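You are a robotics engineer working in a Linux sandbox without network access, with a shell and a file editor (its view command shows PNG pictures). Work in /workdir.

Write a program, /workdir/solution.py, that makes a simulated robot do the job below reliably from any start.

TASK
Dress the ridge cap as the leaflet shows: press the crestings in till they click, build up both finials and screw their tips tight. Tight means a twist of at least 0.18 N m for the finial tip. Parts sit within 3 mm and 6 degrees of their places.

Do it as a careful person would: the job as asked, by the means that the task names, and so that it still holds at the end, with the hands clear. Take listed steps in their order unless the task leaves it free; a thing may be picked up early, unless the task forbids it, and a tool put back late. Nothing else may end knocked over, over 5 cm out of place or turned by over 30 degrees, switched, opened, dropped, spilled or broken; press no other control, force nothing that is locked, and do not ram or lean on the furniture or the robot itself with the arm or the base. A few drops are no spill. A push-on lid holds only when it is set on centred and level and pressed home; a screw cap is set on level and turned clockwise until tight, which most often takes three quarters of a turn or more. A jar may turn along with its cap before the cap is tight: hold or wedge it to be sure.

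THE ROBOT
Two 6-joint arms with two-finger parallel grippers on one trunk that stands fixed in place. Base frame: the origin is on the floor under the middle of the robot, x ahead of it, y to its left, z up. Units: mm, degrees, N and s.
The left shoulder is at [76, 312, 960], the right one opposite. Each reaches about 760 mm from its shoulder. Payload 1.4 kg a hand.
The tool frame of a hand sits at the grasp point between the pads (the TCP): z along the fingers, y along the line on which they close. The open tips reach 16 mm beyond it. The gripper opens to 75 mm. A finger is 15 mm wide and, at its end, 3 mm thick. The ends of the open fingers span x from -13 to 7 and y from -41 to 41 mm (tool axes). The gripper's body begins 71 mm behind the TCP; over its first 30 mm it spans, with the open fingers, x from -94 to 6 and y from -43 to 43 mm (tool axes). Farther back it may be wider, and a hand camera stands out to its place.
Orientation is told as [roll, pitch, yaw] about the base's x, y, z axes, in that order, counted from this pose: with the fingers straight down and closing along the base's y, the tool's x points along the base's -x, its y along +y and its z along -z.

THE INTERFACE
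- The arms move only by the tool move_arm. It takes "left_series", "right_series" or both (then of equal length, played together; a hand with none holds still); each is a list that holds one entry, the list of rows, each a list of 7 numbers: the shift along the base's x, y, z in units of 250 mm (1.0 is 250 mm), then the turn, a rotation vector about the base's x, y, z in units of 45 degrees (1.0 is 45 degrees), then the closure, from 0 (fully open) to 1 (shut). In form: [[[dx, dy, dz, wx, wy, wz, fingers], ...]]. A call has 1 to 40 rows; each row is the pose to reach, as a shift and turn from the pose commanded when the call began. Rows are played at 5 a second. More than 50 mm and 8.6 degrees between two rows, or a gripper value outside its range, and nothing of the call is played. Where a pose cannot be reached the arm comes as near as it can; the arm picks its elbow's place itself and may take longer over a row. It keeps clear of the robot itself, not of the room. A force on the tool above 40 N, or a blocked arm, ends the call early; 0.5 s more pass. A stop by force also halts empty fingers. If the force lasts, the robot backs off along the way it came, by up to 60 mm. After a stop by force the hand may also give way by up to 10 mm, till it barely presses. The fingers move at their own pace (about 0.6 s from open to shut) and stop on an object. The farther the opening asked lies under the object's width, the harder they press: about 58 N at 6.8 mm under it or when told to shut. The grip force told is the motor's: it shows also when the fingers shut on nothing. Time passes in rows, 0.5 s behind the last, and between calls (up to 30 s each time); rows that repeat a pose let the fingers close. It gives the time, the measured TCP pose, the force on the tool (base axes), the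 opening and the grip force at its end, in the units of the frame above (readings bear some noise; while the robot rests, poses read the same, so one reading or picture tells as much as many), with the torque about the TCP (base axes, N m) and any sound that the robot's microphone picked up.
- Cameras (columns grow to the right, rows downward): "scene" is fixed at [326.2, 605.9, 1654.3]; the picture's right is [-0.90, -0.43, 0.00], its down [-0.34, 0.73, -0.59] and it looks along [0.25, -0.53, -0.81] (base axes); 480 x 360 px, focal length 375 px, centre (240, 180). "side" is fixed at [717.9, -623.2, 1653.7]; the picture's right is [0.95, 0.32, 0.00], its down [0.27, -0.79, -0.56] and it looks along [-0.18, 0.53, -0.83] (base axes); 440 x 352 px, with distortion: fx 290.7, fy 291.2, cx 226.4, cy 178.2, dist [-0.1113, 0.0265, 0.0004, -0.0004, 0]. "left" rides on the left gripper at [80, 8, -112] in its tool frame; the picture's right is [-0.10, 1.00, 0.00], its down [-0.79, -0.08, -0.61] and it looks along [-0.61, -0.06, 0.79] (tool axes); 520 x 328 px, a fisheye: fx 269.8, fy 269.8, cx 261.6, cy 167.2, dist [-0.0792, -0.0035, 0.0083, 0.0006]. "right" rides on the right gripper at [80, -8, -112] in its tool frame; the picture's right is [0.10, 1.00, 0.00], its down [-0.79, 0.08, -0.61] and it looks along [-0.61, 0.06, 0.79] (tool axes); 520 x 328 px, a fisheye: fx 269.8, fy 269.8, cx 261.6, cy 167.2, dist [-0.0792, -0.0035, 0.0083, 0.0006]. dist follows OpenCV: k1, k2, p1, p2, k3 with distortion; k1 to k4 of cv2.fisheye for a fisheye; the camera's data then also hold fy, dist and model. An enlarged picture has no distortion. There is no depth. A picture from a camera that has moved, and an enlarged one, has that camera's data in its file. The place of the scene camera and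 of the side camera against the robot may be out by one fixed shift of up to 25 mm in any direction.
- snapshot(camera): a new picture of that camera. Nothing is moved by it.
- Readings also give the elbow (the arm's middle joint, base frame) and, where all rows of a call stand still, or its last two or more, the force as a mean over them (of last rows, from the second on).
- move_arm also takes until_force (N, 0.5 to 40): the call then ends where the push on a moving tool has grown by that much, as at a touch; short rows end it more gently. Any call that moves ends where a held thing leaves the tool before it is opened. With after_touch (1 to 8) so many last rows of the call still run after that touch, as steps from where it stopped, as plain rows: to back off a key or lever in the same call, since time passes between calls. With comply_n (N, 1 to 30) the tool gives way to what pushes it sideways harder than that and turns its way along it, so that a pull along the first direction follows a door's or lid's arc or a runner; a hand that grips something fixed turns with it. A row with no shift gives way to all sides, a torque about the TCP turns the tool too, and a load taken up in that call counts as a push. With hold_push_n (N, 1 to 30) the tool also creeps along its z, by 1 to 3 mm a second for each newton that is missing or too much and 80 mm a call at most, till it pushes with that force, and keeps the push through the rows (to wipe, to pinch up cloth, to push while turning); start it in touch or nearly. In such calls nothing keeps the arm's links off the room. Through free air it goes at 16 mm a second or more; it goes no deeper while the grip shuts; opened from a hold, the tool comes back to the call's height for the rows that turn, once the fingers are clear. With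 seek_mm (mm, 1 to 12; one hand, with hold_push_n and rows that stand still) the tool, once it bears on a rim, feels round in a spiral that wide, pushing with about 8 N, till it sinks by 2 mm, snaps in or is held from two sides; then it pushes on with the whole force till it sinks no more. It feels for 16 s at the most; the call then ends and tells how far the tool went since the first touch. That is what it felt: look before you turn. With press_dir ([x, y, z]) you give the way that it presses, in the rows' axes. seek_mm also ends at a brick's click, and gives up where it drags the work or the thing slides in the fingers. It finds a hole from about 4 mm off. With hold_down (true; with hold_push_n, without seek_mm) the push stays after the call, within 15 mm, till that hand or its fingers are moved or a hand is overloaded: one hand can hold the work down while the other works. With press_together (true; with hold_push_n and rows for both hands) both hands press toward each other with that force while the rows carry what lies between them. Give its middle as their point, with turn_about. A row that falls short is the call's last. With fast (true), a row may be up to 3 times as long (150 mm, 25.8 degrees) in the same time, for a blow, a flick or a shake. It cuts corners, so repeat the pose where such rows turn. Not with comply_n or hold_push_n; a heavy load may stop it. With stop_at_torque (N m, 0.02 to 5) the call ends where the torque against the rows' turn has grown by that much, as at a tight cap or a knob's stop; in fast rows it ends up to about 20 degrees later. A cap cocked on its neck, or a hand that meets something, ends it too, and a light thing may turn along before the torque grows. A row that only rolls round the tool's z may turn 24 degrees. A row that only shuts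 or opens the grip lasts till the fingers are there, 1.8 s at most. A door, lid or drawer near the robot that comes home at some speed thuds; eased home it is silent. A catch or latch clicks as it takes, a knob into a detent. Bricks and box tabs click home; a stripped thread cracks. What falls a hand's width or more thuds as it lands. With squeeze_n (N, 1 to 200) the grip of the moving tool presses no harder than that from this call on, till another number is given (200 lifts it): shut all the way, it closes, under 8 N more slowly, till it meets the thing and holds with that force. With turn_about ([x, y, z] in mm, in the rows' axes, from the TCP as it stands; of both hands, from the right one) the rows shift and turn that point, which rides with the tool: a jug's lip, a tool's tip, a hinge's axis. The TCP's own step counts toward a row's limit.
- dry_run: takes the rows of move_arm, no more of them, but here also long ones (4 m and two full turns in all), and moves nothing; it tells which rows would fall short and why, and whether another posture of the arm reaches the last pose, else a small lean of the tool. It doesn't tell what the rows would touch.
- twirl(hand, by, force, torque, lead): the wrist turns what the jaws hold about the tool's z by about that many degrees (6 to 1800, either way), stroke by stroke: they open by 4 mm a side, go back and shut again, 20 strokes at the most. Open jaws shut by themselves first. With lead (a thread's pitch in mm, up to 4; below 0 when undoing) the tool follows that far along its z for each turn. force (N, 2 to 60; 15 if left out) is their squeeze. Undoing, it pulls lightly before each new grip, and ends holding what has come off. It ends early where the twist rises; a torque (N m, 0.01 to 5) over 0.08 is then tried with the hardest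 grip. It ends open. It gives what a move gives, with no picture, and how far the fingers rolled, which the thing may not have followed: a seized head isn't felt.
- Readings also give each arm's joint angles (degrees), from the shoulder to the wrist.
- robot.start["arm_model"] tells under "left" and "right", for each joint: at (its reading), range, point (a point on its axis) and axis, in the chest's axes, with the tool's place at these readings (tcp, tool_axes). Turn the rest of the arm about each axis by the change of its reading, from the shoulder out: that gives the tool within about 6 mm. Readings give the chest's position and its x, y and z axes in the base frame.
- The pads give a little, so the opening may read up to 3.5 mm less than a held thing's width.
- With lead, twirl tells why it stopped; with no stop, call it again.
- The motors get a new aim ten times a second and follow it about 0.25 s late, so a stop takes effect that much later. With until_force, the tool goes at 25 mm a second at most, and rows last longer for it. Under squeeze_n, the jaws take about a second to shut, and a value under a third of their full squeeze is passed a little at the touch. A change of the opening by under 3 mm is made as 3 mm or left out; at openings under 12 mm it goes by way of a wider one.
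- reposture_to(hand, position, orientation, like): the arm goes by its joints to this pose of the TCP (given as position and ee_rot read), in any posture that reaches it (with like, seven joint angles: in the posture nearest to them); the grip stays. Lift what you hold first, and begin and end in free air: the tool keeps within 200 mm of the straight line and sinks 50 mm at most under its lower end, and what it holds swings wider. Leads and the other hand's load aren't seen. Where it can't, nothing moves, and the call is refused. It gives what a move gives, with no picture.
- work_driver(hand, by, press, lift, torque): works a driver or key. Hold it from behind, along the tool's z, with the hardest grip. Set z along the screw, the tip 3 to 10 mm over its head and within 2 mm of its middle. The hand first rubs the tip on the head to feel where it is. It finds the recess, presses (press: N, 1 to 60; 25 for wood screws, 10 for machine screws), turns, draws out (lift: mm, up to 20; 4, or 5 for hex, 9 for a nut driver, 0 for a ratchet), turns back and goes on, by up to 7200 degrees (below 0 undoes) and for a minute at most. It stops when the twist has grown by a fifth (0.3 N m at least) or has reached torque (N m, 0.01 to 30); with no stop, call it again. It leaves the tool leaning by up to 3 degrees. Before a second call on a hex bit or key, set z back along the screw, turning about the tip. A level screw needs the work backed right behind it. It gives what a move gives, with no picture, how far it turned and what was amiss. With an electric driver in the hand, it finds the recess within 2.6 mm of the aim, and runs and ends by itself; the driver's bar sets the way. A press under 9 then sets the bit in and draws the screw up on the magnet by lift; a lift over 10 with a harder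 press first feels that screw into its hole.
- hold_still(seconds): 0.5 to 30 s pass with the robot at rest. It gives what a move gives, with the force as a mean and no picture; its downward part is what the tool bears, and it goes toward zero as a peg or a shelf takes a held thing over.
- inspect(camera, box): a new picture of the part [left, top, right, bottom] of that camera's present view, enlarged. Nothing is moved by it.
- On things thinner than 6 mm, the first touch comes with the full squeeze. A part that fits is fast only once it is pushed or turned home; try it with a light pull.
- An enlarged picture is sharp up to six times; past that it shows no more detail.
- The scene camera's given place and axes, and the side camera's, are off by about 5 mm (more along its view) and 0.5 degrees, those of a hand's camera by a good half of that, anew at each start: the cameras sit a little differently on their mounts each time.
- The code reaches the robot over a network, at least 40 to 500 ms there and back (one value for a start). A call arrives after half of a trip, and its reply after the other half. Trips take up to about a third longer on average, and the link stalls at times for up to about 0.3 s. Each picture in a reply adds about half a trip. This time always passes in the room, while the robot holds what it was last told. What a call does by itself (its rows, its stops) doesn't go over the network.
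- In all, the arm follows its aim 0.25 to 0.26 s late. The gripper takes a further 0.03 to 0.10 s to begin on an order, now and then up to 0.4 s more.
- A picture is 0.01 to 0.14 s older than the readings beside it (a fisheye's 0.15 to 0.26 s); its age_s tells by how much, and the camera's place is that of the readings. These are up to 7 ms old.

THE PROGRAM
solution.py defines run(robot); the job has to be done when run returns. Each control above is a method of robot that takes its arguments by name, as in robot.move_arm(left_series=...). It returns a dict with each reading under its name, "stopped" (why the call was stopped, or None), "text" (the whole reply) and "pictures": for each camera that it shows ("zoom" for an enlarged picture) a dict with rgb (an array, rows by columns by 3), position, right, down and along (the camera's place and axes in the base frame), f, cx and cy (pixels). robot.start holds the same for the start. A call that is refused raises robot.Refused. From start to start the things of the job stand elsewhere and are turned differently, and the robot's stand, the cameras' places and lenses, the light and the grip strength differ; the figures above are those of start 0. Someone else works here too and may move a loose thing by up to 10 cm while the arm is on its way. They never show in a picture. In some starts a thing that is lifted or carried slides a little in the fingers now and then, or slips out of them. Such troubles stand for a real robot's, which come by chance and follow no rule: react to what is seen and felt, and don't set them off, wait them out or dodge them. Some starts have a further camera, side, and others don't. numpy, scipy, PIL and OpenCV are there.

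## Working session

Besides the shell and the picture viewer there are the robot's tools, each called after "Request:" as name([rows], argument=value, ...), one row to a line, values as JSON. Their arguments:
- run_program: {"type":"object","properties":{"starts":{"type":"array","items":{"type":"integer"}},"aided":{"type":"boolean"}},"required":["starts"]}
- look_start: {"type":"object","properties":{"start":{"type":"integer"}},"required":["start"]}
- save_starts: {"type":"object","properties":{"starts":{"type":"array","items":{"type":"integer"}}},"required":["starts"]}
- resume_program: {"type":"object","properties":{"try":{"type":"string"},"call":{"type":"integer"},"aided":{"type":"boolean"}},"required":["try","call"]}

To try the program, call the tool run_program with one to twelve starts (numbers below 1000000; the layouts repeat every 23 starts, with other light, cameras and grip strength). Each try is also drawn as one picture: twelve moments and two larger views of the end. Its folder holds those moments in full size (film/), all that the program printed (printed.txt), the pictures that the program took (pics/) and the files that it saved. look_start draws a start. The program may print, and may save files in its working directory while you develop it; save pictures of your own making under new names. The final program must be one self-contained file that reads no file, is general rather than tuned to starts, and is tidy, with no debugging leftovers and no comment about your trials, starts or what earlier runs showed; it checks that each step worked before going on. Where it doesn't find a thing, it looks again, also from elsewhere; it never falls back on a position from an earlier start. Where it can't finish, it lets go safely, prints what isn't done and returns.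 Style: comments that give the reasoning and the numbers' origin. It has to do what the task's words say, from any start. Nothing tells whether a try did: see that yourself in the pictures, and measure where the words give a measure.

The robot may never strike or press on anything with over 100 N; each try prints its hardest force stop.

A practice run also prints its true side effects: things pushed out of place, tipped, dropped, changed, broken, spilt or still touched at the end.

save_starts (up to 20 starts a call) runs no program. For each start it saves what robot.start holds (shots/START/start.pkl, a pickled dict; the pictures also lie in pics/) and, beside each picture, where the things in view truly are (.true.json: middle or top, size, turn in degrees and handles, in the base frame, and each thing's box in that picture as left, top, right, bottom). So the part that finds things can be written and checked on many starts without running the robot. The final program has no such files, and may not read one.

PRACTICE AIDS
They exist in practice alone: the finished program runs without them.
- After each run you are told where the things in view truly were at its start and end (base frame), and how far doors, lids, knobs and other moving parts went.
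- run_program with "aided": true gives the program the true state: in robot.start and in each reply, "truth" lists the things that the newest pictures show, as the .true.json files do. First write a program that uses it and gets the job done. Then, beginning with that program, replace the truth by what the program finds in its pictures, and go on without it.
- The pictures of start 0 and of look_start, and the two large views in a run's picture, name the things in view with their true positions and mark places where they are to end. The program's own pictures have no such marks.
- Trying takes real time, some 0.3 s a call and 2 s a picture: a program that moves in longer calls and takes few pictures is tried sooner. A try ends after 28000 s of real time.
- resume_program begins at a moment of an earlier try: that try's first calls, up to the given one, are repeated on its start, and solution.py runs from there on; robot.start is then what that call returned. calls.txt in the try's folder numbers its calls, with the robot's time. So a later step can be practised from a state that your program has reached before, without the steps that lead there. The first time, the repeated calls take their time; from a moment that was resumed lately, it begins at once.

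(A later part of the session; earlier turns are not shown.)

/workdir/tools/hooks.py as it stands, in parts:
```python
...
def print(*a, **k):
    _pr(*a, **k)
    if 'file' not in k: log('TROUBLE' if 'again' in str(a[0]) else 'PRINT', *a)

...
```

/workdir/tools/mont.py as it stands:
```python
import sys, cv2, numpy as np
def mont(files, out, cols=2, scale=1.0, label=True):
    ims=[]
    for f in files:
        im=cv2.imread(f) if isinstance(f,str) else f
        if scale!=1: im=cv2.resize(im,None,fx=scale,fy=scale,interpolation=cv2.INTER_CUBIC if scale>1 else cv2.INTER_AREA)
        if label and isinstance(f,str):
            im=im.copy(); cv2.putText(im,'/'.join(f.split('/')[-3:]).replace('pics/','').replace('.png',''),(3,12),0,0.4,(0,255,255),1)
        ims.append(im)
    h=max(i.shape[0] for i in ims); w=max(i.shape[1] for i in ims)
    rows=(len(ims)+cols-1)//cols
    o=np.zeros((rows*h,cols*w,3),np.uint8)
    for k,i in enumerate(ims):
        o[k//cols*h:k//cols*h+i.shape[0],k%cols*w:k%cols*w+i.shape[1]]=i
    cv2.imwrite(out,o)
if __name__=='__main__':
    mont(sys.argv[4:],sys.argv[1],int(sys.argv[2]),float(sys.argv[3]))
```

View /tmp/m.png

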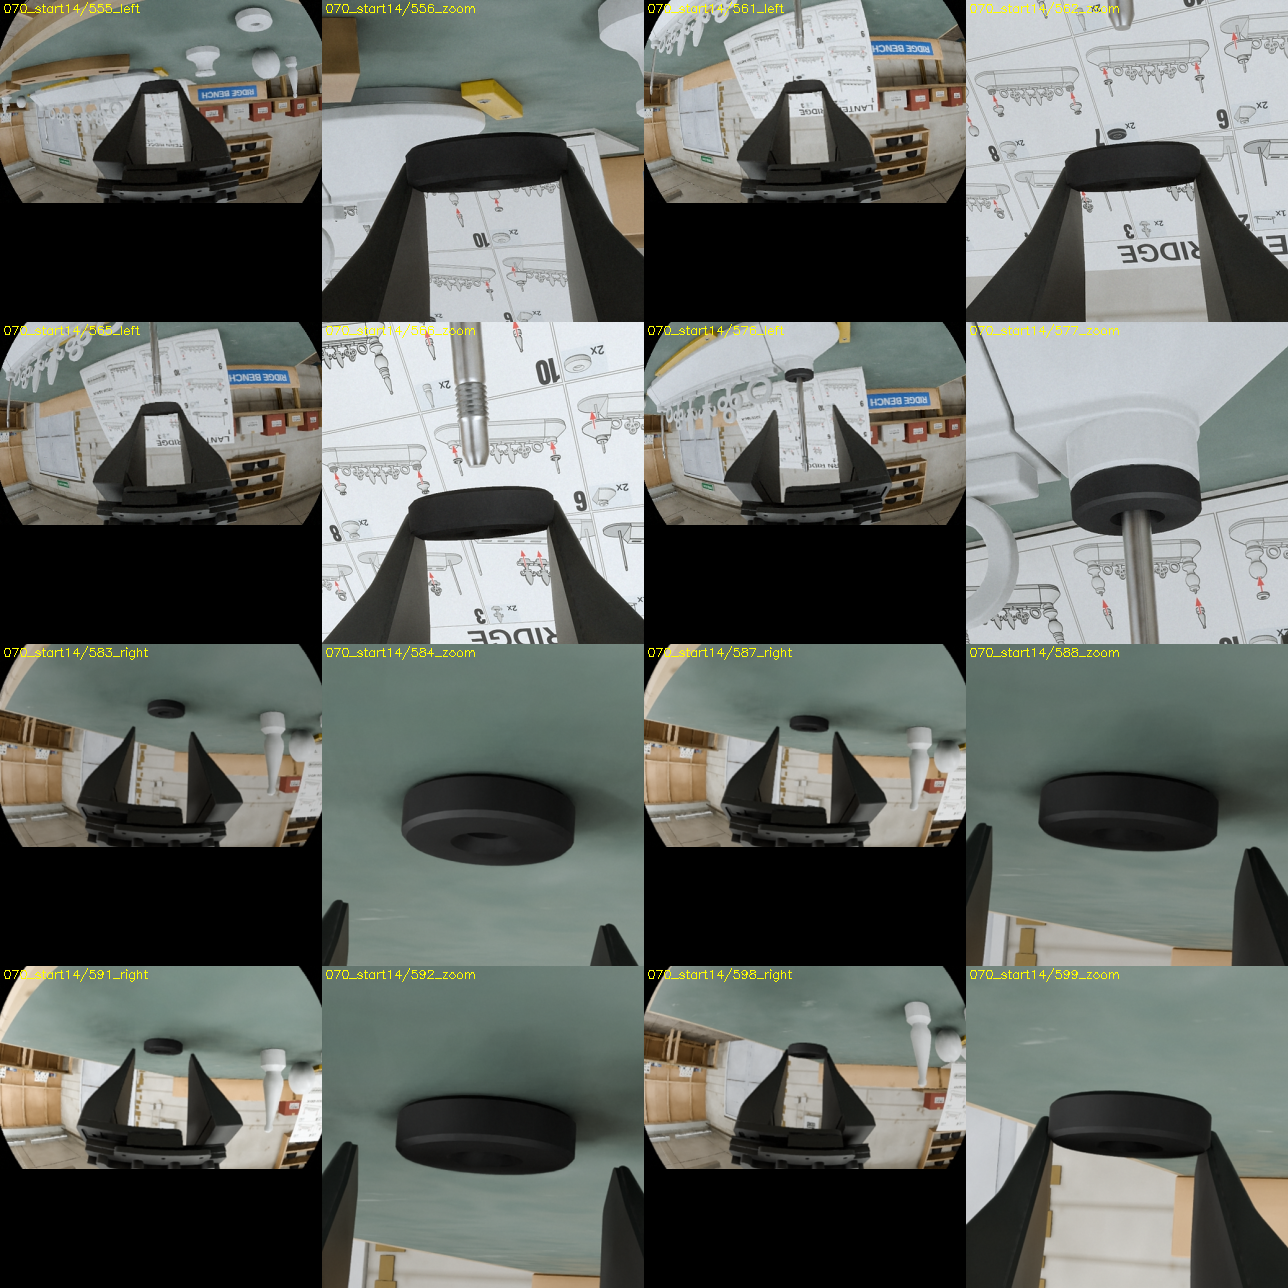

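```bash
cd /workdir; P=runs/070_start14/pics; ls $P | grep png | awk -F_ '$1>=600 && $1<=660' | tr '\n' ' '; python3 tools/mont.py /tmp/m.png 4 0.62 $(ls $P | grep png | awk -F_ -v p=$P '$1>=600 && $1<=660{print p"/"$0}' | head -16)
```

```text
604_right.png 605_zoom.png 608_right.png 609_zoom.png 615_right.png 616_zoom.png 622_right.png 623_zoom.png 631_right.png 632_zoom.png 636_right.png 637_zoom.png 641_right.png 642_zoom.png 649_left.png 650_zoom.png 653_left.png 654_zoom.png 657_left.png 658_zoom.png 
```

View /tmp/m.png

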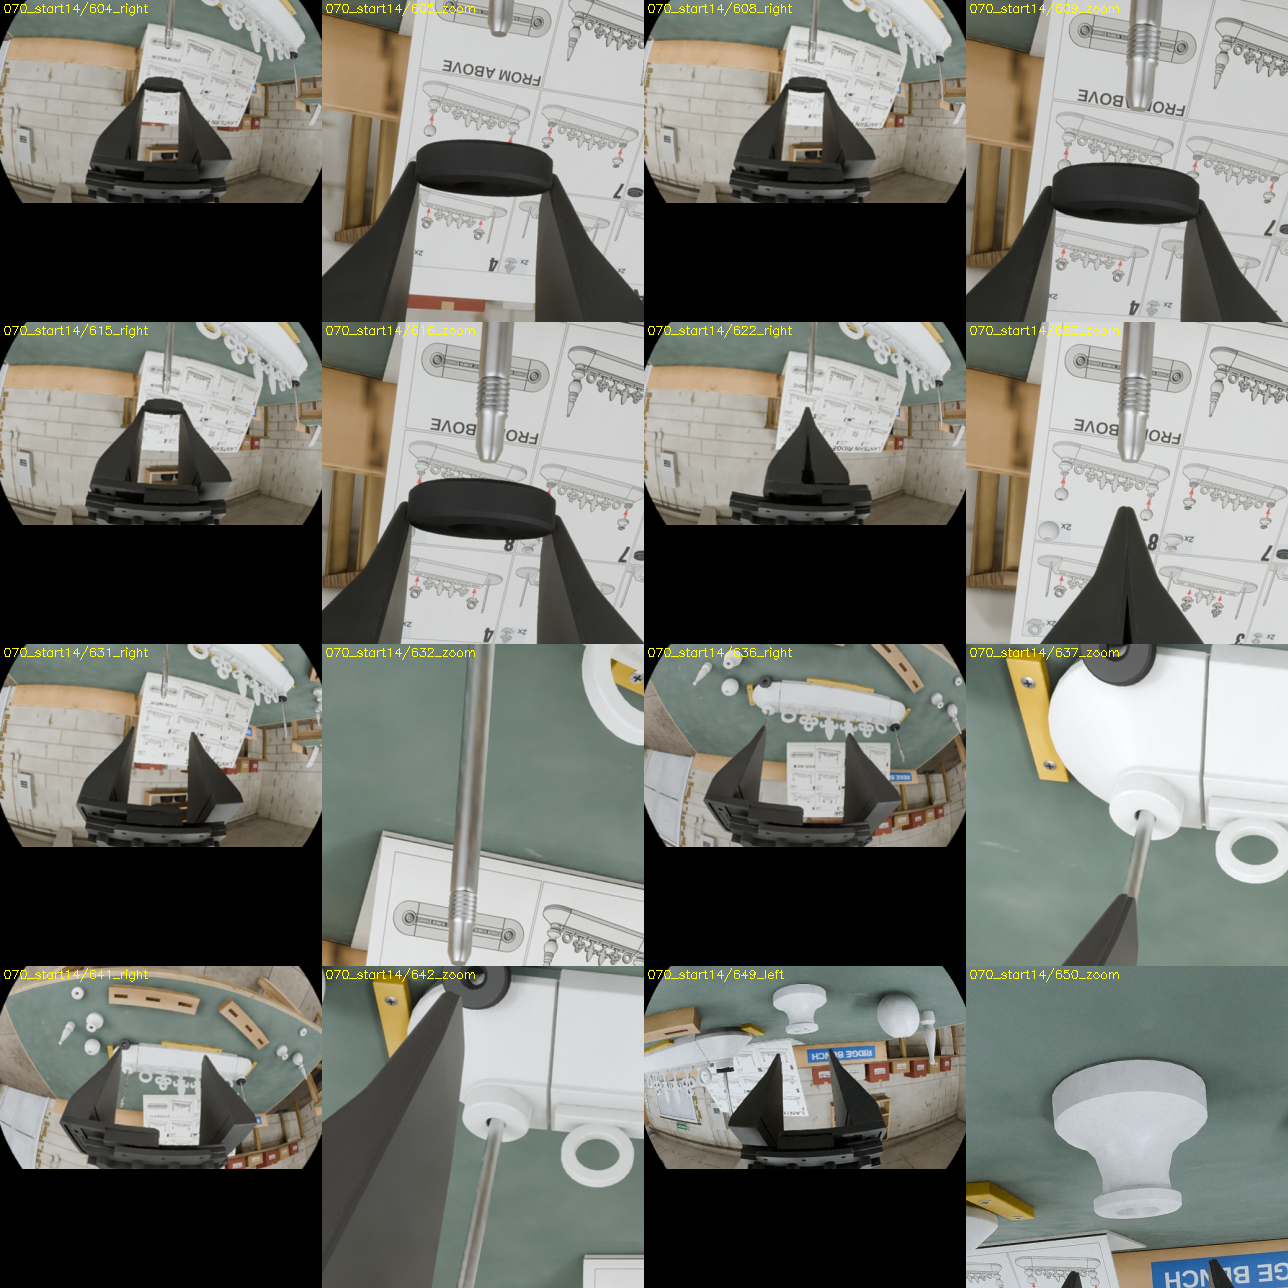

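```bash
cd /workdir; for r in 043 046 050 057 060 069 070; do echo "run $r: $(cat runs/${r}_start*/printed.txt | grep -o "the [a-z]* isn't in the hand" | sort | uniq -c | tr '\n' ';')"; done; grep -l "isn't in the hand" runs/0{43,46,50,57,60,69,70}_start*/printed.txt | while read f; do echo "$f: $(grep "in the hand" $f | sed 's/Trying again: the //; s/ isn.t in the hand.//' | tr '\n' ' ')"; done; ls runs | cut -d_ -f1 | sort | uniq -c | awk '$1>=6' | tr '\n' ';'
```

```text
run 043:       1 the globe isn't in the hand;      1 the washer isn't in the hand;
run 046:       2 the hood isn't in the hand;      1 the washer isn't in the hand;
run 050:       1 the globe isn't in the hand;      3 the hood isn't in the hand;      2 the pedestal isn't in the hand;
run 057:       1 the pedestal isn't in the hand;
run 060:       1 the globe isn't in the hand;      1 the hood isn't in the hand;      1 the ring isn't in the hand;
run 069: 
run 070:       1 the hood isn't in the hand;      3 the washer isn't in the hand;
runs/043_start29/printed.txt: washer 
runs/043_start7/printed.txt: globe 
runs/046_start51/printed.txt: washer 
runs/046_start52/printed.txt: hood 
runs/046_start55/printed.txt: hood 
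runs/050_start70/printed.txt: globe 
runs/050_start73/printed.txt: hood 
runs/050_start74/printed.txt: hood hood 
runs/050_start80/printed.txt: pedestal pedestal 
runs/057_start124/printed.txt: pedestal 
runs/060_start165/printed.txt: ring 
runs/060_start166/printed.txt: hood 
runs/060_start170/printed.txt: globe 
runs/070_start12/printed.txt: washer 
runs/070_start14/printed.txt: washer 
runs/070_start16/printed.txt: hood 
runs/070_start17/printed.txt: washer 
      6 033;      6 042;     12 043;     12 046;     12 050;      8 053;      6 056;     12 057;      8 058;      6 059;     12 060;      7 063;      6 067;      8 068;     12 069;     11 070;
```

```bash
cd /workdir; cat > /tmp/shut.py <<'E'
# find wide pictures in which the fingers are fully shut (slip moments) - by dark pixel in the gap
import sys,glob,cv2,numpy as np
for d in sys.argv[1:]:
    out=[]
    for f in sorted(glob.glob(d+'/pics/*_left.png')+glob.glob(d+'/pics/*_right.png'),key=lambda f:int(f.split('/')[-1].split('_')[0])):
        im=cv2.imread(f).astype(float).mean(2)
        if np.median(im[175:235,250:275])<50: out.append(f.split('/')[-1])
    print(d,out)
E
python3 /tmp/shut.py runs/070_start{12,14,16,17}; for s in 12 16 17; do wc -l runs/070_start$s/calls.txt; done
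```

```text
runs/070_start12 ['934_left.png', '939_left.png', '945_left.png', '952_left.png', '956_left.png', '961_left.png', '1134_left.png']
runs/070_start14 ['622_right.png', '1037_left.png', '1044_left.png', '1050_left.png', '1054_left.png', '1059_left.png', '1064_left.png', '1273_right.png', '1277_right.png', '1283_right.png', '1290_right.png', '1294_right.png']
runs/070_start16 ['978_left.png', '985_left.png', '989_left.png', '994_left.png']
runs/070_start17 ['165_right.png', '216_left.png', '221_left.png', '225_left.png', '234_left.png', '593_right.png', '597_right.png', '603_right.png', '963_left.png', '967_left.png', '974_left.png', '1080_left.png', '1085_left.png', '1091_left.png', '1098_left.png', '1102_left.png', '1109_left.png', '1114_left.png', '1118_left.png', '1123_left.png', '1314_right.png', '1322_right.png', '1326_right.png', '1330_right.png', '1335_right.png']
1256 runs/070_start12/calls.txt
1284 runs/070_start16/calls.txt
1422 runs/070_start17/calls.txt
```

```bash
cd /workdir; ls -t tools/*.py | tr '\n' ' '; for f in tools/x17.py; do echo "== $f"; cat $f; done; grep -l "grip(" tools/x*.py | tr '\n' ' '; cat E F
```

```text
tools/x17.py tools/x16.py tools/x15.py tools/hooks.py tools/x14.py tools/x13.py tools/x12.py tools/x11.py tools/x10.py tools/x4.py tools/x3.py tools/x2.py tools/lay.py tools/x1.py tools/relook.py tools/x9.py tools/x8.py tools/x7.py tools/x6.py tools/x5.py tools/recs.py tools/ed.py tools/plot.py tools/armfit.py tools/offline.py tools/fitfinger.py tools/core.py tools/e3.py tools/e2.py tools/e1.py tools/shapes0.py tools/ba.py tools/geo.py tools/devbase.py tools/kin.py tools/mont.py == tools/x17.py
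def tilt_true(g):
    r = truth_of(g); return r and np.linalg.norm(r[0]) < 40 and (r[1]['centre'], 'yaw', r[1]['yaw'], 'tilt', r[1].get('tilt'), 'err', r[0])
trace(Fitter, 'lay_out', lambda b, r, p, *a: log('LAID', r), lambda b, p, *a: log('LAYOUT', p.kind, p.at()[:3, 3], 'top', p.at()[:3, 2], tilt_true(p), '%.2f' % p.credit))
_en = Fitter.enter; DONE = set()
def enter(self, arm, place):
    key = (arm.held.kind, int(place[0, 3] > 0))
    if key not in DONE and key[1] == WHICH[key[0]]:
        DONE.add(key); share = RND.choice([0, 0.1, 0.2, 0.35, 0.6])
        goal = self.over(arm, place, TENON + LEEWAY); A, B, _ = route(arm, goal, self.cloud())
        if share: arm.go(A); arm.go(between(A, B, share))
        log('DROPPED', arm.name, key, share, arm.held.in_room()[:3, 3]); arm.grip(arm.width + 8); arm.grip(0)
        self.check_grip(arm)
    _en(self, arm, place)
Fitter.enter = enter
ATTEMPTS = 5
def _run(robot):
    global RND; RND = np.random.default_rng(int(abs(robot.start['left_position'][0]) * 10))
    global WHICH; WHICH = {k: RND.integers(2) for k in CRESTINGS}
    b = Fitter(robot); b.survey()
    for kind in CRESTINGS:
        for end in (1, -1):
            try: b.fill(kind, end)
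            except b.mishaps as e:
                log('GAVEUP', kind, end, e, [(d['centre'], d.get('tilt')) for d in DEV['truth'] if kind in d['name'].replace('cresting', '')]); b.withdraw()
                for arm in b.arms:
                    b.travel(arm, beside(arm, *LOOKOUTS[0]), OPEN); cv2.imwrite('lost_%s_%s.png' % (kind, arm.name), b.look(arm).wide.rgb[..., ::-1]); b.park(arm)
                break
tools/x12.py tools/x14.py tools/x17.py tools/x3.py tools/x8.py #!/bin/sh
# events of a run: E 034_start1 [pattern] [max lines]   (034 alone: all its starts)
cd /workdir; D=runs/$1; [ -d $D ] || D=$(ls -d runs/$1_start*)
for d in $D; do echo "== $d"; grep -E "${2:-TROUBLE|Error|thud}" $d/log.txt | sed 's/TRUE//; s/  */ /g; s/\.0\b//g; s/; the commanded pose is now the measured one//' | cut -c1-${W:-150} | head -${3:-30}; done 2>&1 | head -120
#!/bin/sh
# F run from to [width]
grep -v "  sync\|  fit\|CHECKP" /workdir/runs/$1/log.txt | sed 's/  */ /g; s/\.0\b//g; s/; the commanded pose is now the measured one//' | awk -F'[][ ]' -v a=$2 -v b=$3 '$2>=a && $2<=b' | cut -c1-${4:-170} | head -50
```

```bash
cd /workdir; for s in 12 16 17; do echo "== $s"; P=runs/070_start$s/pics; ls $P | grep png | grep -v zoom | sort -n | awk -F_ '$1>400 && $1<760' | sed 's/.png//; s/_left/l/; s/_right/r/' | tr '\n' ' '; echo; done
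```

```text
== 12
409r 417l 421l 427l 433l 440l 444l 449l 454l 464l 471r 475r 481r 489r 495r 499r 506r 512r 521r 529l 533l 538l 549l 553l 561l 565l 570l 576l 583l 587l 592l 602l 611r 615r 617r 623r 629r 633r 642r 649l 653l 657l 663l 670l 674l 682l 689r 693r 700r 706r 712r 716r 722r 730r 738l 742l 748l 754l 
== 16
408r 415l 420l 425l 434l 441l 445l 452l 457l 462l 472l 479r 484r 489r 496r 505r 515r 519r 522r 533r 540r 544r 549r 559r 567l 571l 575l 582l 588l 592l 599l 609l 616r 620r 628r 637r 643r 647r 653r 663r 671l 675l 679l 686l 692l 696l 700l 709l 716r 720r 725r 731r 738r 742r 747r 757r 
== 17
416l 424r 429r 434r 441r 447r 452r 456r 461r 467r 478r 485l 489l 495l 503l 510l 514l 519l 527l 533l 540l 545l 551l 561l 568r 572r 578r 586r 593r 597r 603r 609r 618r 626l 630l 635l 647l 656l 660l 664l 670l 676l 680l 685l 694l 702r 706r 708r 714r 721r 725r 730r 739r 746l 751l 758l 
```

```bash
cd /workdir; for f in tools/x12.py tools/x14.py; do echo "== $f"; cat $f; done; P=runs/070_start12/pics; Q=runs/070_start17/pics; python3 tools/mont.py /tmp/m.png 4 0.62 $P/{592_left,602_left,611_right,615_right,617_right,623_right}.png $P/{561_left,565_left}.png $Q/{702_right,706_right,708_right,714_right}.png $Q/{647_left,656_left,660_left,664_left}.png
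```

```text
== tools/x12.py
def tilt_true(g):
    r = truth_of(g); return r and (r[1]['centre'], 'yaw', r[1]['yaw'], 'tilt', r[1].get('tilt'))
trace(Fitter, 'find_bore', lambda b, r, arm, g: log('BORE', r, tilt_true(g)))
trace(Fitter, 'stand_up', None, lambda b, p, *a: log('STANDUP', p.kind, p.at()[:3, 3], 'axis', p.at()[:3, 2], tilt_true(p), '%.2f' % p.credit))
_tn = turnings
def turnings(arm, part, grip, axis, spots, cloud):
    t0 = time.time(); r = cheapest(_tn(arm, part, grip, axis, spots, cloud))
    if r:
        take = upright(part.at()) @ r[1].take; put = r[2]
        d = lambda T: (round(angle_between(T[:3, 2], -UP)), round(heading(T[:3, 1]) - 90))
        log('TURNING %.1f' % r[0], 'take', d(take), 'put', d(put), put[:2, 3].round(), 'tilt %.0f' % angle_between(put[:3, :3] @ take[:3, :3].T @ axis, UP), '%.0fs' % (time.time() - t0))
    return [r] if r else []
def _run(robot):
    b = Fitter(robot); b.survey()
    rnd = np.random.default_rng(int(abs(robot.start['left_position'][0]) * 10))
    for k, kind in enumerate(('pedestal', 'pedestal', 'pedestal', 'pedestal', 'tip', 'globe')):
        arm = b.arms[k % 2]
        try:
            b.search(kind, [arm])
            g = min([t for t in b.loose(kind)], key=lambda t: np.linalg.norm(t.at()[:3, 3] - arm.points[0]))
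            if not g.stands: log('SKIP', kind); continue
            # lay it down on a random free spot, from a hand that has tipped it over
            plan = cheapest(p for lean in ((55, 60) if kind == 'pedestal' else (45, 50)) for p in holds(arm, g, kind, lean, b.cloud(g)))
            if not plan: log('SKIP no hold', kind); continue
            b.take(plan, FAINT)
            spots = [s for c, s in b.spots(arm, g, pose(arm.points[0])) if np.linalg.norm((s[:3, 3] - arm.points[0])[:2]) < 590 and s[0, 3] > 470 and abs(s[1, 3]) < 560
                     and np.linalg.norm(b.cloud(g)[:, :2] - s[:2, 3], axis=1).min() > 65]
            for _ in range(6000):
                s = spots[rnd.integers(len(spots))]
                R = s[:3, :3] @ hand_axes(rnd.uniform(0, 60), rnd.uniform(-100, 100)) @ turn((0, 0, rnd.uniform(-180, 180)))
                T = pose(s[:3, 3] + (0, 0, 45) - R @ PAD, R)
                if angle_between((T @ g.at())[:3, 2], UP) > (85 if kind == 'pedestal' else 60) and stance_cost(arm, T, 60, 30, b.cloud(g)) < 2 and apply(T, np.vstack(BODY))[:, 2].min() > TABLE + 15 and np.trace(T[:3, :3] @ arm.tool()[:3, :3].T) > -0.3: break
            else: log('no drop pose'); b.set_down(arm); continue
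            b.travel(arm, raised(T, 40)); arm.go(T, step=8)
            b.let_go(arm); arm.grip(OPEN); b.forget(g); b.dropped.add(kind); log('DROPPED', arm.name, kind, T[:3, 3]); arm.go(raised(T, 60))
            b.search(kind, [arm])
            fallen = [t for t in b.loose(kind) if not t.stands]
            if k in (2, 3) and fallen:      # shift it, lying, to a random spot and heading
                p = fallen[0]; ax = p.at()[:3, 2]
                opts = [o for o in _tn(arm, p, 'foot', ax, [(0, spots[rnd.integers(len(spots))])], b.cloud()) if o[1].cost < 1]
                opts = [o for o in opts[::7] if -0.45 < (o[2][:3, :3] @ (p.at() @ o[1].take)[:3, :3].T @ ax)[2] < 0 and abs(o[1].take[2, 1]) < 0.3 and (o[2][:3, :3] @ (p.at() @ o[1].take)[:3, :3].T @ ax)[0] > 0.5]
                if opts:
                    o = opts[rnd.integers(len(opts))]; b.take(o[1], FAINT, 'foot'); b.set_down(arm, o[2]); log('DROPPED again')
            for attempt in range(3):
                try:
                    log('STOOD', [tilt_true(g) for g in b.stock(kind, pose(arm.points[0]), FAINT if attempt else LIKELY)]); break
                except b.mishaps as e:
                    log('TROUBLE', e); b.recover(arm, kind, arm.side, 1)
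            b.park(arm)
        except Exception: log(traceback.format_exc())
== tools/x14.py
RND = np.random.default_rng(int(time.time()))
def press(self, arm, place):
    out = unit((arm.tool()[:3, 3] - arm.points[0]) * (1, 1, 0)); hist = []
    for force in (17, 21, 25, 29, 33):
        for bias in RND.permutation([0, 0.15, 0.3, 0.42]):
            if 'snap' not in arm.sounds:
                arm.follow(arm.line([self.over(arm, place, 2)], 3), free=False, push=-3 * UP); self.check_grip(arm)
            if 'snap' in arm.sounds: log('PRESSED', arm.name, arm.held.kind, 'J3 %.0f' % arm.q[2], ' '.join(hist)); return
            p0 = apply(arm.tool(), PAD)
            aims = [arm.q + arm.yield_under(f * (bias * out - UP), arm.q) for f in (6, 6, force, force, force, 8, 5, 3)]
            arm.send(aims, [1] * len(aims), fast=True)
            hist.append('%d/%.2f(%.0f,t%s)' % (force, bias, (apply(arm.tool(), PAD) - p0) @ out, (truth_of(arm.held) or [0, {}])[1].get('tilt')))
    raise Trouble('no click ' + ' '.join(hist))
Fitter.press = press
def _run(robot):
    b = Fitter(robot); b.survey(); go_on(b, CRESTINGS)
```

View /tmp/m.png

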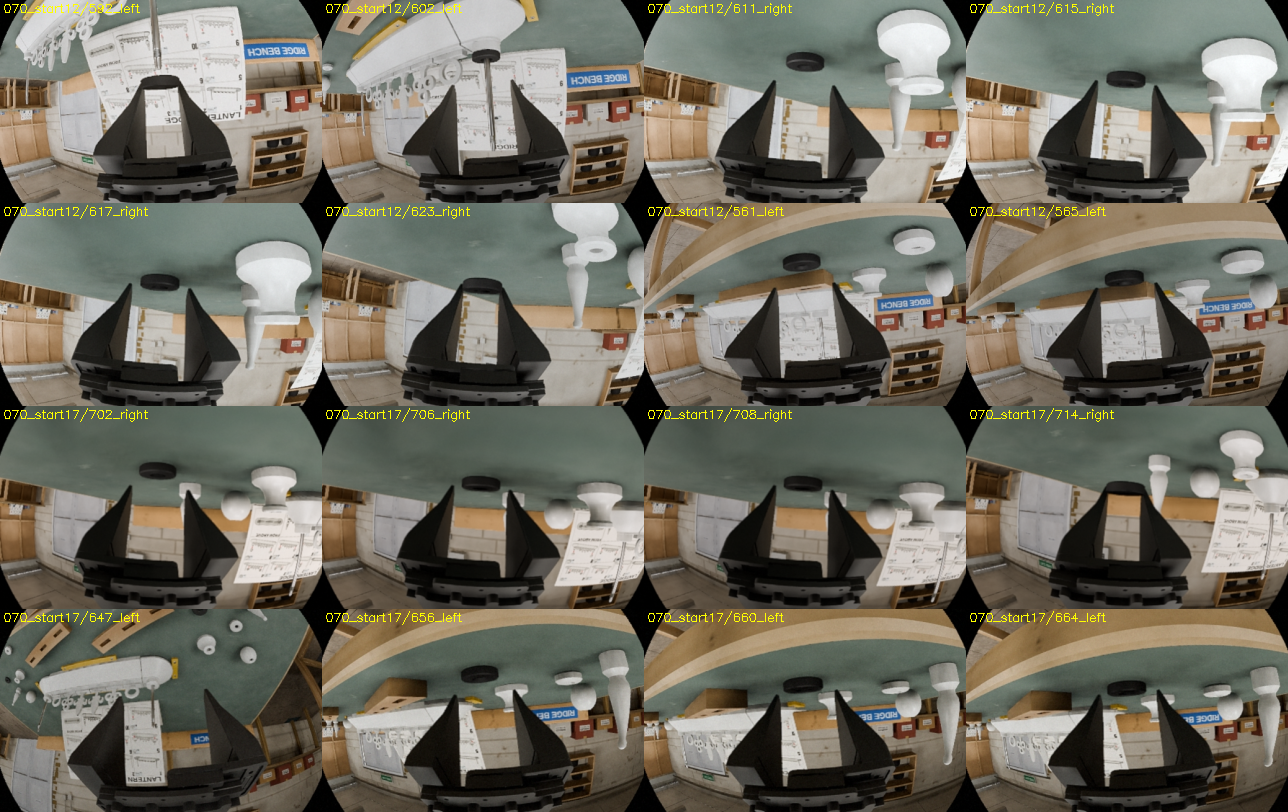

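```bash
cd /workdir; for d in 043_start29 043_start7 046_start51 046_start52 046_start55 050_start70 050_start73 050_start74 050_start80 057_start124 060_start165 060_start166 060_start170; do echo "== $d"; grep -v "  fit\|  sync\|CHECKP\|  settle\|  sight\|MOVED" runs/$d/log.txt | grep -B4 "TROUBLE.*in the hand" | sed 's/TRUE.*//; s/  */ /g; s/\.0\b//g; s/; the commanded pose is now the measured one//' | cut -c1-135; done
```

```text
== 043_start29
[607 974s] INHAND tip [ 1.82 -0.39 -0.53] [-0.15 0.53 0.01] q 0.94 w 27 
[607 974s] TAKEN tip w 27 in-hand off [ 1.34 -0.27 -0.5 ] [-0.08 0.76 0.01] 
[619 999s] SETDOWN [('washer', array([ 608., -408.]), '
[621 1008s] PLAN washer right 2.03 lean 47.5 [ 607.57 -407.83 739.55] bearing -20
[638 1027s] TROUBLE Trying again: the washer isn't in the hand.
== 043_start7
[642 952s] LOWER pedestal off [ 1.67 -0.36 1.46] [ 0.06 0.14 -0.05] F [0.8, 0.2, 1.3] w 23.2 J3 80 
[650 962s] FITTED pedestal -1 [ 0.46 0.18 0.14 -0.04 0.08 0. ] proof 0.57 
[650 971s] PLAN globe left 0.51 lean 50 [629.09 276.77 739.91] bearing -0
[669 994s] EXTRA {'stopped in row 7 (left hand)': 'the held thing left the tool'}
[669 994s] TROUBLE Trying again: the globe isn't in the hand.
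== 046_start51
[484 753s] FITTED hood -1 [ 0.01 0.04 0.02 0.13 -0. -0.09] proof 0.61 
[484 767s] PLAN washer left 2.13 lean 47.5 [470.72 237.04 739.9 ] bearing -10
[504 794s] TAKEN washer w 32.2 in-hand off [0.11 0.49 0.19] [-0.15 -0.06 -0. ] 
[505 797s] EXTRA {'heard': 'thud', 'stopped in row 7 (left hand)': 'the held thing left the tool'}
[505 797s] TROUBLE Trying again: the washer isn't in the hand.
== 046_start52
[417 624s] INHAND hood [ 2.37 -2.84 0.55] [-3.32 -2.65 0.94] q 0.88 w 31.9 
[424 634s] SETDOWN [('hood', array([720., 300.]), '
[426 647s] PLAN hood left 1.26 lean 60 [719.95 299.74 739.91] bearing -11
[444 667s] EXTRA {'stopped in row 7 (left hand)': 'the held thing left the tool'}
[444 667s] TROUBLE Trying again: the hood isn't in the hand.
== 046_start55
[574 846s] SETDOWN [('hood', array([ 708., -415.]), '
[576 859s] PLAN hood right 0.84 lean 60 [ 708.27 -415.46 740.02] bearing 1
[599 885s] TAKEN hood w 33 in-hand off [ 0.4 -1.9 1.24] [-0.56 -0.72 -0.15] 
[600 888s] EXTRA {'stopped in row 6 (right hand)': 'the held thing left the tool'}
[600 888s] TROUBLE Trying again: the hood isn't in the hand.
== 050_start70
[702 1004s] FITTED globe 1 [-0.34 0.1 -0.1 0.05 -0.08 0. ] proof 0.73 
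[702 1009s] PLAN globe right 0.53 lean 47.5 [ 550.76 -330.87 740.28] bearing -20
[722 1030s] TAKEN globe w 42.6 in-hand off [-0.07 0.1 -1.42] [-1.13 -0.34 0.01] 
[723 1033s] EXTRA {'heard': 'thud', 'stopped in row 6 (right hand)': 'the held thing left the tool'}
[723 1033s] TROUBLE Trying again: the globe isn't in the hand.
== 050_start73
[567 796s] PLAN hood right 1.67 lean 65 [ 755.26 -459.66 739.84] bearing -8
[586 817s] EXTRA {'stopped in row 1 (right hand)': 'the held thing left the tool'}
[588 819s] INHAND hood [0.43 0.43 2.67] [0.08 0.17 0.08] q 0.23 w 0 
[588 819s] TAKEN hood w 0 in-hand off [-0.57 -0.68 2.33] [-0.72 0.9 0.07] 
[590 821s] TROUBLE Trying again: the hood isn't in the hand.
== 050_start74
[381 594s] FITTED ring -1 [-0.07 -0.17 0.7 0.01 0.01 -0.01] proof 0.75 
[381 606s] PLAN hood left 0.93 lean 57.5 [673.88 249.32 740.22] bearing 5
[410 637s] TAKEN hood w 33 in-hand off [ 0.45 -1.38 -0.49] [-0.2 -0.38 -0.01] 
[411 639s] EXTRA {'stopped in row 6 (left hand)': 'the held thing left the tool'}
[411 639s] TROUBLE Trying again: the hood isn't in the hand.
--
[420 650s] ident None [ 464. -243. 765.]
[422 658s] PLAN hood left 1.00 lean 57.5 [680.26 255.62 739.32] bearing 14
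[449 687s] TAKEN hood w 32.6 in-hand off [ 0.53 -0.88 -0.83] [-0.19 -0.46 0.08] 
[450 690s] EXTRA {'stopped in row 6 (left hand)': 'the held thing left the tool'}
[450 690s] TROUBLE Trying again: the hood isn't in the hand.
== 050_start80
[590 886s] LOWER washer off [0.23 0.23 0.75] [ 0.2 -0.06 0.08] F [0.5, 0.3, 1] w 32.2 J3 75 
[598 895s] FITTED washer -1 [ 0.16 0.13 0.14 -0.15 0.06 0. ] proof 0.81 
[598 904s] PLAN pedestal left 0.73 lean 52.5 [632.17 271.39 740.42] bearing 30
[616 922s] EXTRA {'stopped in row 7 (left hand)': 'the held thing left the tool'}
[616 922s] TROUBLE Trying again: the pedestal isn't in the hand.
[624 930s] ident ('pedestal', array([627., 280., 740.]), '0.50') [615. 275. 765.]
[625 932s] ident None [ 513. -137. 765.]
[627 940s] PLAN pedestal left 0.86 lean 55 [626.83 280. 740.07] bearing -60
[645 962s] EXTRA {'stopped in row 7 (left hand)': 'the held thing left the tool'}
[645 962s] TROUBLE Trying again: the pedestal isn't in the hand.
== 057_start124
[686 1062s] FITTED pedestal 1 [ 0.05 -0.19 0.04 0.07 0.02 0. ] proof 0.77 
[686 1068s] PLAN pedestal right 0.53 lean 52.5 [ 458.27 -449.29 741.29] bearing -20
[703 1087s] TAKEN pedestal w 23.4 in-hand off [ 0.14 -0.23 -0.14] [-0.26 -0.3 0.02] 
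[704 1091s] EXTRA {'stopped in row 5 (right hand)': 'the held thing left the tool'}
[704 1091s] TROUBLE Trying again: the pedestal isn't in the hand.
== 060_start165
[305 486s] PRESS ring off [-0.46 -0.7 -0.79] [-0.48 0.11 -0.01] F [-4.1, 1.7, 4.1] w 36 J3 57 
[313 497s] FITTED ring 1 [ 0.04 -0.11 0.49 0.01 0. 0.01] proof 0.80 
[313 497s] PLAN ring right 1.23 lean 52.5 [ 492.22 -164.62 759.45] bearing 10
[332 515s] EXTRA {'stopped in row 6 (right hand)': 'the held thing left the tool'}
[332 515s] TROUBLE Trying again: the ring isn't in the hand.
== 060_start166
[395 538s] FITTED ring -1 [-0.13 -0.05 0.3 0.02 -0.05 -0.01] proof 0.64 
[395 545s] PLAN hood left 0.94 lean 57.5 [672.47 252.8 740.18] bearing 5
[420 570s] TAKEN hood w 33 in-hand off [ 0.21 0.09 -0.37] [ 0.18 -0.23 0.17] 
[421 572s] EXTRA {'stopped in row 5 (left hand)': 'the held thing left the tool'}
[421 572s] TROUBLE Trying again: the hood isn't in the hand.
== 060_start170
[761 1326s] FITTED globe 1 [ 0.07 -0.08 -0.15 0.04 0.01 0. ] proof 0.72 
[761 1330s] PLAN globe right 0.52 lean 50 [ 554.19 -332.02 740.44] bearing 0
[783 1360s] TAKEN globe w 44.6 in-hand off [ 0.2 -1.47 -0.31] [-1.29 -0.32 0. ] 
[784 1362s] EXTRA {'stopped in row 4 (right hand)': 'the held thing left the tool'}
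[784 1362s] TROUBLE Trying again: the globe isn't in the hand.
```

```bash
cd /workdir; for k in washer collar pedestal; do echo "== $k"; grep -h "TAKEN $k" runs/069_start*/log.txt runs/060_start*/log.txt | sed 's/TRUE.*//; s/[][]/ /g; s/  */ /g' | awk '{printf "%s|%s,%s,%s  ", $6,$9,$10,$11}'; echo; done; grep -h "PLAN washer" runs/069_start*/log.txt | awk '{printf "%s ", $8}'
```

```text
== washer
31.7|-0.11,-0.65,-0.39  32.5|-0.02,-0.08,0.2  31.2|0.66,1.24,-1.37  30.8|0.26,-0.62,0.33  32.0|0.01,-0.24,0.12  32.0|0.24,-1.23,-1.2  32.0|-0.03,-0.13,-1.14  30.8|-0.19,0.38,0.1  32.5|-0.11,-0.3,0.4  32.6|-0.15,-0.82,-0.46  32.6|-0.01,-0.14,-0.23  32.0|-0.08,-0.63,0.37  30.7|0.31,0.63,-0.84  32.6|0.03,-0.28,-1.38  31.3|-0.09,1.68,-1.76  30.5|-0.08,-0.46,-1.57  32.7|0.01,0.41,-0.85  30.6|-0.11,-0.37,0.33  31.0|0.37,1.36,-2.3  30.5|0.04,0.1,-1.46  32.5|0.07,0.28,-0.11  30.8|1.04,-2.12,-2.78  31.2|0.08,1.69,-0.95  32.4|-0.08,-0.74,-0.1  32.0|0.37,1.13,0.53  30.4|0.18,-0.32,-0.43  30.4|-0.13,0.54,-1.32  30.4|-0.16,-1.37,-0.6  32.0|0.16,0.69,-2.16  32.0|-0.1,-0.19,0.18  30.8|0.38,1.3,-2.26  32.8|-0.53,1.24,-0.54  31.8|-0.03,0.02,0.55  30.8|-0.26,-0.69,-1.22  32.5|0.09,0.74,-0.37  30.3|0.26,-2.47,-0.11  30.4|0.02,1.33,-1.53  30.4|-0.06,-0.36,-1.12  31.9|0.37,3.26,-1.74  32.8|0.23,-0.66,-0.89  31.1|0.3,1.58,-1.6  32.2|-0.47,1.2,-0.96  
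== collar
30.2|-0.14,-0.65,-0.49  31.5|-0.03,-0.56,-0.5  31.2|-0.23,-0.9,-0.6  32.7|-0.03,0.29,-1.28  32.5|-0.19,-0.95,0.95  30.8|0.19,-1.17,-1.34  31.6|-0.03,0.21,-0.73  32.8|-0.08,0.27,0.44  31.9|-0.12,-0.13,-0.53  32.1|-0.13,-0.02,0.17  32.9|0.26,1.95,-1.96  32.8|-0.09,-0.32,-0.75  32.6|-0.11,-0.75,-1.18  30.3|-0.01,-0.6,-1.45  31.1|0.43,1.9,-2.74  32.7|0.07,-0.99,-2.01  31.1|0.21,1.21,-2.69  31.7|0.01,-1.22,-0.17  32.8|-0.01,-0.05,-1.79  31.5|-0.24,0.99,-1.07  32.5|0.21,1.47,-0.98  31.2|-0.36,1.53,0.08  32.1|-0.02,0.63,-0.25  30.3|-0.18,-2.1,-1.88  31.4|-0.04,-0.15,0.93  32.7|0.06,-0.33,-0.33  30.7|-0.06,1.17,-1.94  32.8|-0.02,-0.16,0.58  33.0|0.23,2.13,-1.63  33.0|-0.08,-0.1,0.46  32.6|0.05,1.17,-0.56  30.9|0.06,-0.71,-0.86  31.8|-0.26,-0.99,0.17  32.5|-0.11,0.38,0.61  31.0|0.05,0.3,-0.56  31.3|-0.14,1.12,-0.04  32.7|-0.15,-0.4,0.82  31.7|-0.45,1.87,0.55  32.8|0.03,0.59,-0.22  31.3|-0.09,-0.15,-0.07  31.1|0.2,1.24,-1.95  30.3|-0.17,-0.49,-0.72  
== pedestal
24.3|0.23,0.38,-0.22  24.3|-0.09,0.48,-0.21  24.1|-0.59,-1.57,0.18  24.1|-0.42,1.42,0.78  24.8|-0.33,-1.37,-0.87  24.6|0.13,0.12,0.25  24.6|-0.33,-0.54,-1.03  24.2|-0.38,2.17,0.76  22.9|-0.23,-0.71,0.24  23.4|-0.13,-0.14,-0.65  23.6|-0.14,-0.39,-0.75  24.7|0.35,-1.71,-0.09  24.1|0.01,-0.17,-1.72  24.4|-0.19,0.58,-2.63  22.7|-0.48,-0.83,-0.51  23.0|0.09,-0.53,-1.32  24.8|0.22,0.72,-0.59  23.0|-0.19,0.58,-0.44  23.8|-0.94,-1.93,0.98  23.2|0.24,-0.5,-1.28  23.8|-0.06,-0.64,0.63  24.5|0.12,-0.66,-1.79  24.3|0.35,0.13,-2.14  24.6|0.08,-0.28,-0.02  24.4|-0.17,-0.2,0.74  24.1|-0.18,0.97,-0.17  24.4|-0.21,-0.01,-0.75  24.2|-0.27,0.65,-0.01  23.5|-0.18,-0.18,-2.3  24.5|-0.11,0.83,-0.49  24.4|0.23,1.08,-1.18  24.6|-0.07,0.23,-2.33  23.8|-0.58,-1.82,0.41  23.1|-0.08,0.46,0.72  24.5|-0.18,-0.99,0.2  22.9|-0.43,2.11,1.2  23.7|0.35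,0.66,-0.05  23.5|0.39,-1.15,-0.67  24.4|0.21,0.47,-1.25  24.9|-0.64,2.37,0.57  24.1|-0.06,-0.48,-0.91  24.4|0.18,-0.51,-2.12  
47.5 47.5 50.0 47.5 50.0 47.5 47.5 47.5 47.5 50.0 47.5 47.5 47.5 47.5 47.5 47.5 47.5 50.0 47.5 47.5 47.5 47.5 47.5 50.0 47.5 
```

```bash
cd /workdir; python3 - <<'E'
import cv2,json,numpy as np,sys
sys.path.insert(0,'tools')
from mont import mont
P='runs/070_start14/pics/'
ims=[]
for n in ('598','604','608','615'):
    im=cv2.imread(P+n+'_right.png')[110:170,220:300]
    ims.append(cv2.resize(im,None,fx=4,fy=4,interpolation=cv2.INTER_CUBIC))
for n in ('599','605','609','616'):
    im=cv2.imread(P+n+'_zoom.png'); ims.append(cv2.resize((255*(im/255.)**0.55).astype(np.uint8),(320,320),interpolation=cv2.INTER_AREA))
mont(ims,'/tmp/m.png',4)
E
sed -n 590,625p runs/070_start14/calls.txt | tr '\n' ';'
```

```text
590 695.9 s move_arm;591 696.0 s snapshot;592 696.5 s inspect;593 700.6 s move_arm;594 701.6 s move_arm;595 708.6 s reposture_to;596 712.5 s move_arm;597 713.5 s move_arm;598 714.5 s move_arm;599 714.6 s snapshot;600 715.1 s inspect;601 716.6 s move_arm;602 717.6 s move_arm;603 717.7 s snapshot;604 718.2 s inspect;605 719.4 s move_arm;606 720.4 s move_arm;607 720.5 s snapshot;608 721.0 s inspect;609 722.1 s move_arm;610 723.1 s move_arm;611 724.3 s move_arm;612 726.3 s move_arm;613 727.4 s move_arm;614 727.5 s snapshot;615 728.0 s inspect;616 731.0 s move_arm;617 733.4 s move_arm;618 734.5 s move_arm;619 735.5 s move_arm;620 735.5 s snapshot;621 736.0 s inspect;622 738.0 s move_arm;623 739.0 s move_arm;624 739.1 s snapshot;625 739.6 s inspect;
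```

View /tmp/m.png

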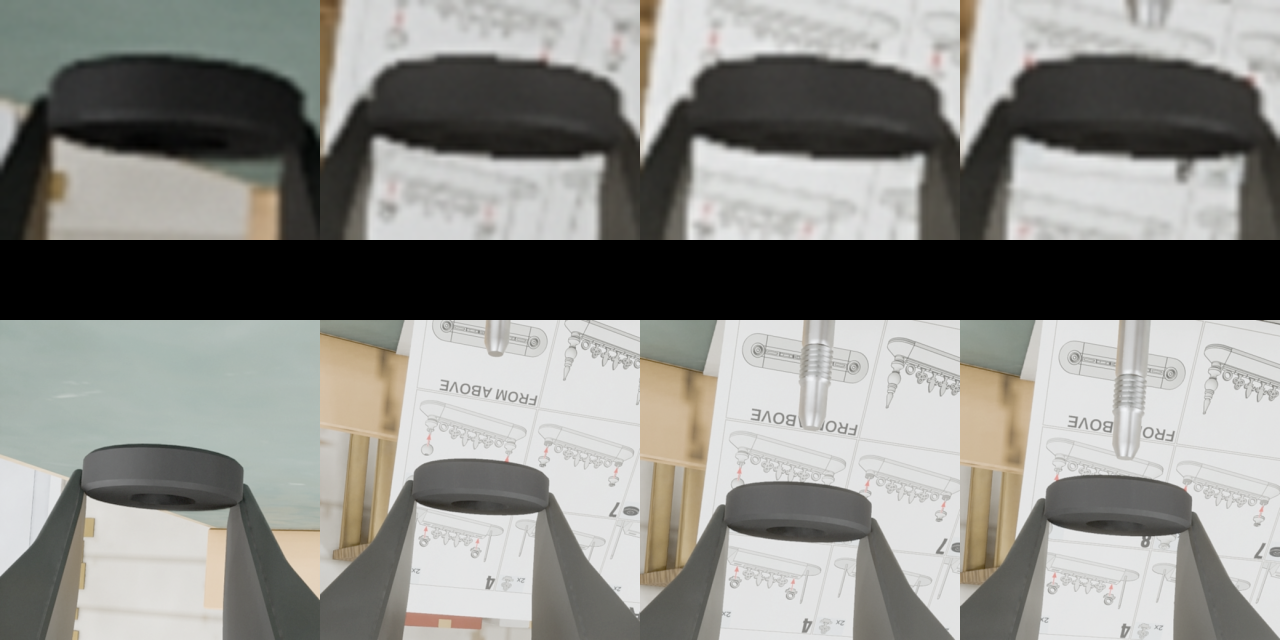

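```bash
cd /workdir; cat tools/relook.py; cat tools/ed.py; ls runs/069_start207 | grep -v "^o" | tr '\n' ' '; ls runs/069_start207/pics | grep png | sort -n | sed -n 200,206p; grep -E "fit|FITTED" runs/069_start207/log.txt | grep -B3 "FITTED washer" | cut -c1-200; df -h /workdir | tail -1
```

```text
exec(open('/workdir/tools/recs.py').read())
def relook(b,P,r):
    """a Look as it was just after a recorded fit"""
    a=b.arms[r['arm']!='left']; a.q,a.way,a.width,a.told_mount=r['q'],r['way'],r['width'],r['told_mount']
    b.belief.mean=r['mean'].copy(); b.belief.cov=np.diag(np.minimum(r['sig0'],1.0)**2*.3+1e-8)
    pool={t.slot[0]:t for t in [b.ridge]+b.spare}; things=[]; tg=[]
    for k,s,g,h,t in r['things']:
        th=pool[s[0]]; th.kind,th.guess,th.fitted_to=k,g,None; th.holder=h and b.arms[h!='left']; things.append(th)
        if t: tg.append(th)
    L=Look.__new__(Look); L.arm,L.belief,L.things=a,b.belief,things; L.views=[view_of(P,n,p) for n,p in r['views']]; L.wide=L.views[0]
    L.torques=a.weight_torques(a.q); L.quality,L.seen,L.proof={}, {}, {}; b.things=things
    return L,tg
def sub(f,a,b,n=1):
    f=f if f.startswith('/') else '/workdir/'+f
    s=open(f).read(); assert a in s,(f,a); open(f,'w').write(s.replace(a,b,n))
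def cut(f,a,b,new):
    f=f if f.startswith('/') else '/workdir/'+f
    s=open(f).read(); i=s.index(a); j=s.index(b,i) if b else len(s); open(f,'w').write(s[:i]+new+s[j:])
calls.txt ck_clover-1.pkl ck_clover1.pkl ck_collar-1.pkl ck_collar1.pkl ck_globe-1.pkl ck_globe1.pkl ck_hood-1.pkl ck_hood1.pkl ck_lily-1.pkl ck_lily1.pkl ck_pedestal-1.pkl ck_pedestal1.pkl ck_ring-1.pkl ck_ring1.pkl ck_survey.pkl ck_tip-1.pkl ck_tip1.pkl ck_washer-1.pkl ck_washer1.pkl film film.png log.txt looks.pkl moves.pkl pics printed.txt solution.py start.pkl 570_left.png
571_zoom.png
578_right.png
579_zoom.png
582_right.png
583_zoom.png
587_right.png
[515 948s]   fit l [515] d [-0.01 -0.1   0.11] [ 0.03 -0.01  0.  ] ridge:0.77/96 washer:0.74/224
[523 967s]   fit l [523] d [0.99 0.73 0.44] [ 0.04 -0.14  0.11] ridge:0.60/99 hood:0.68/67 lily:0.66/112 clover:0.61/127 ring:0.66/97 clover:0.68/71 washer:0.55/43 hood:0.86/22 lily:0.73/93 ring:0.74/
[524 968s]   fit l [524] d [-0.11  0.17 -0.04] [-0.02 -0.    0.01] ridge:0.60/132 hood:0.59/210 ring:0.30/179 washer:0.52/200
[526 973s] FITTED washer 1 [ 0.15 -0.1   0.   -0.1   0.03 -0.  ] proof 0.55 TRUE [669.0, 128.0, 806.0] yaw 66.0 tilt 0 z [802.0, 810.0] err [-8.75 13.2  -0.68]
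--
[572 1046s]   fit r [572] d [-0.17 -0.22  0.29] [-0.03  0.04 -0.03] ridge:0.96/108 washer:0.95/222
[580 1063s]   fit r [580] d [-0.13  0.56 -0.3 ] [ 0.12  0.05 -0.01] ridge:0.66/93 hood:0.89/16 lily:0.72/84 pedestal:0.80/11 clover:0.77/64 ring:0.70/34 clover:0.66/120 washer:0.64/11 hood:0.64/60 lil
[581 1064s]   fit r [581] d [-0.24 -0.3   0.19] [-0.02  0.   -0.02] ridge:0.77/116 hood:0.40/200 washer:0.73/201 ring:0.49/205
[583 1068s] FITTED washer -1 [ 0.19  0.28  0.37 -0.05 -0.07 -0.  ] proof 0.73 TRUE [672.0, -229.0, 806.0] yaw -80.0 tilt 0 z [802.0, 810.0] err [-3.05 14.25 -0.43]
/dev/vda        252G   26G   57G  31% /
```

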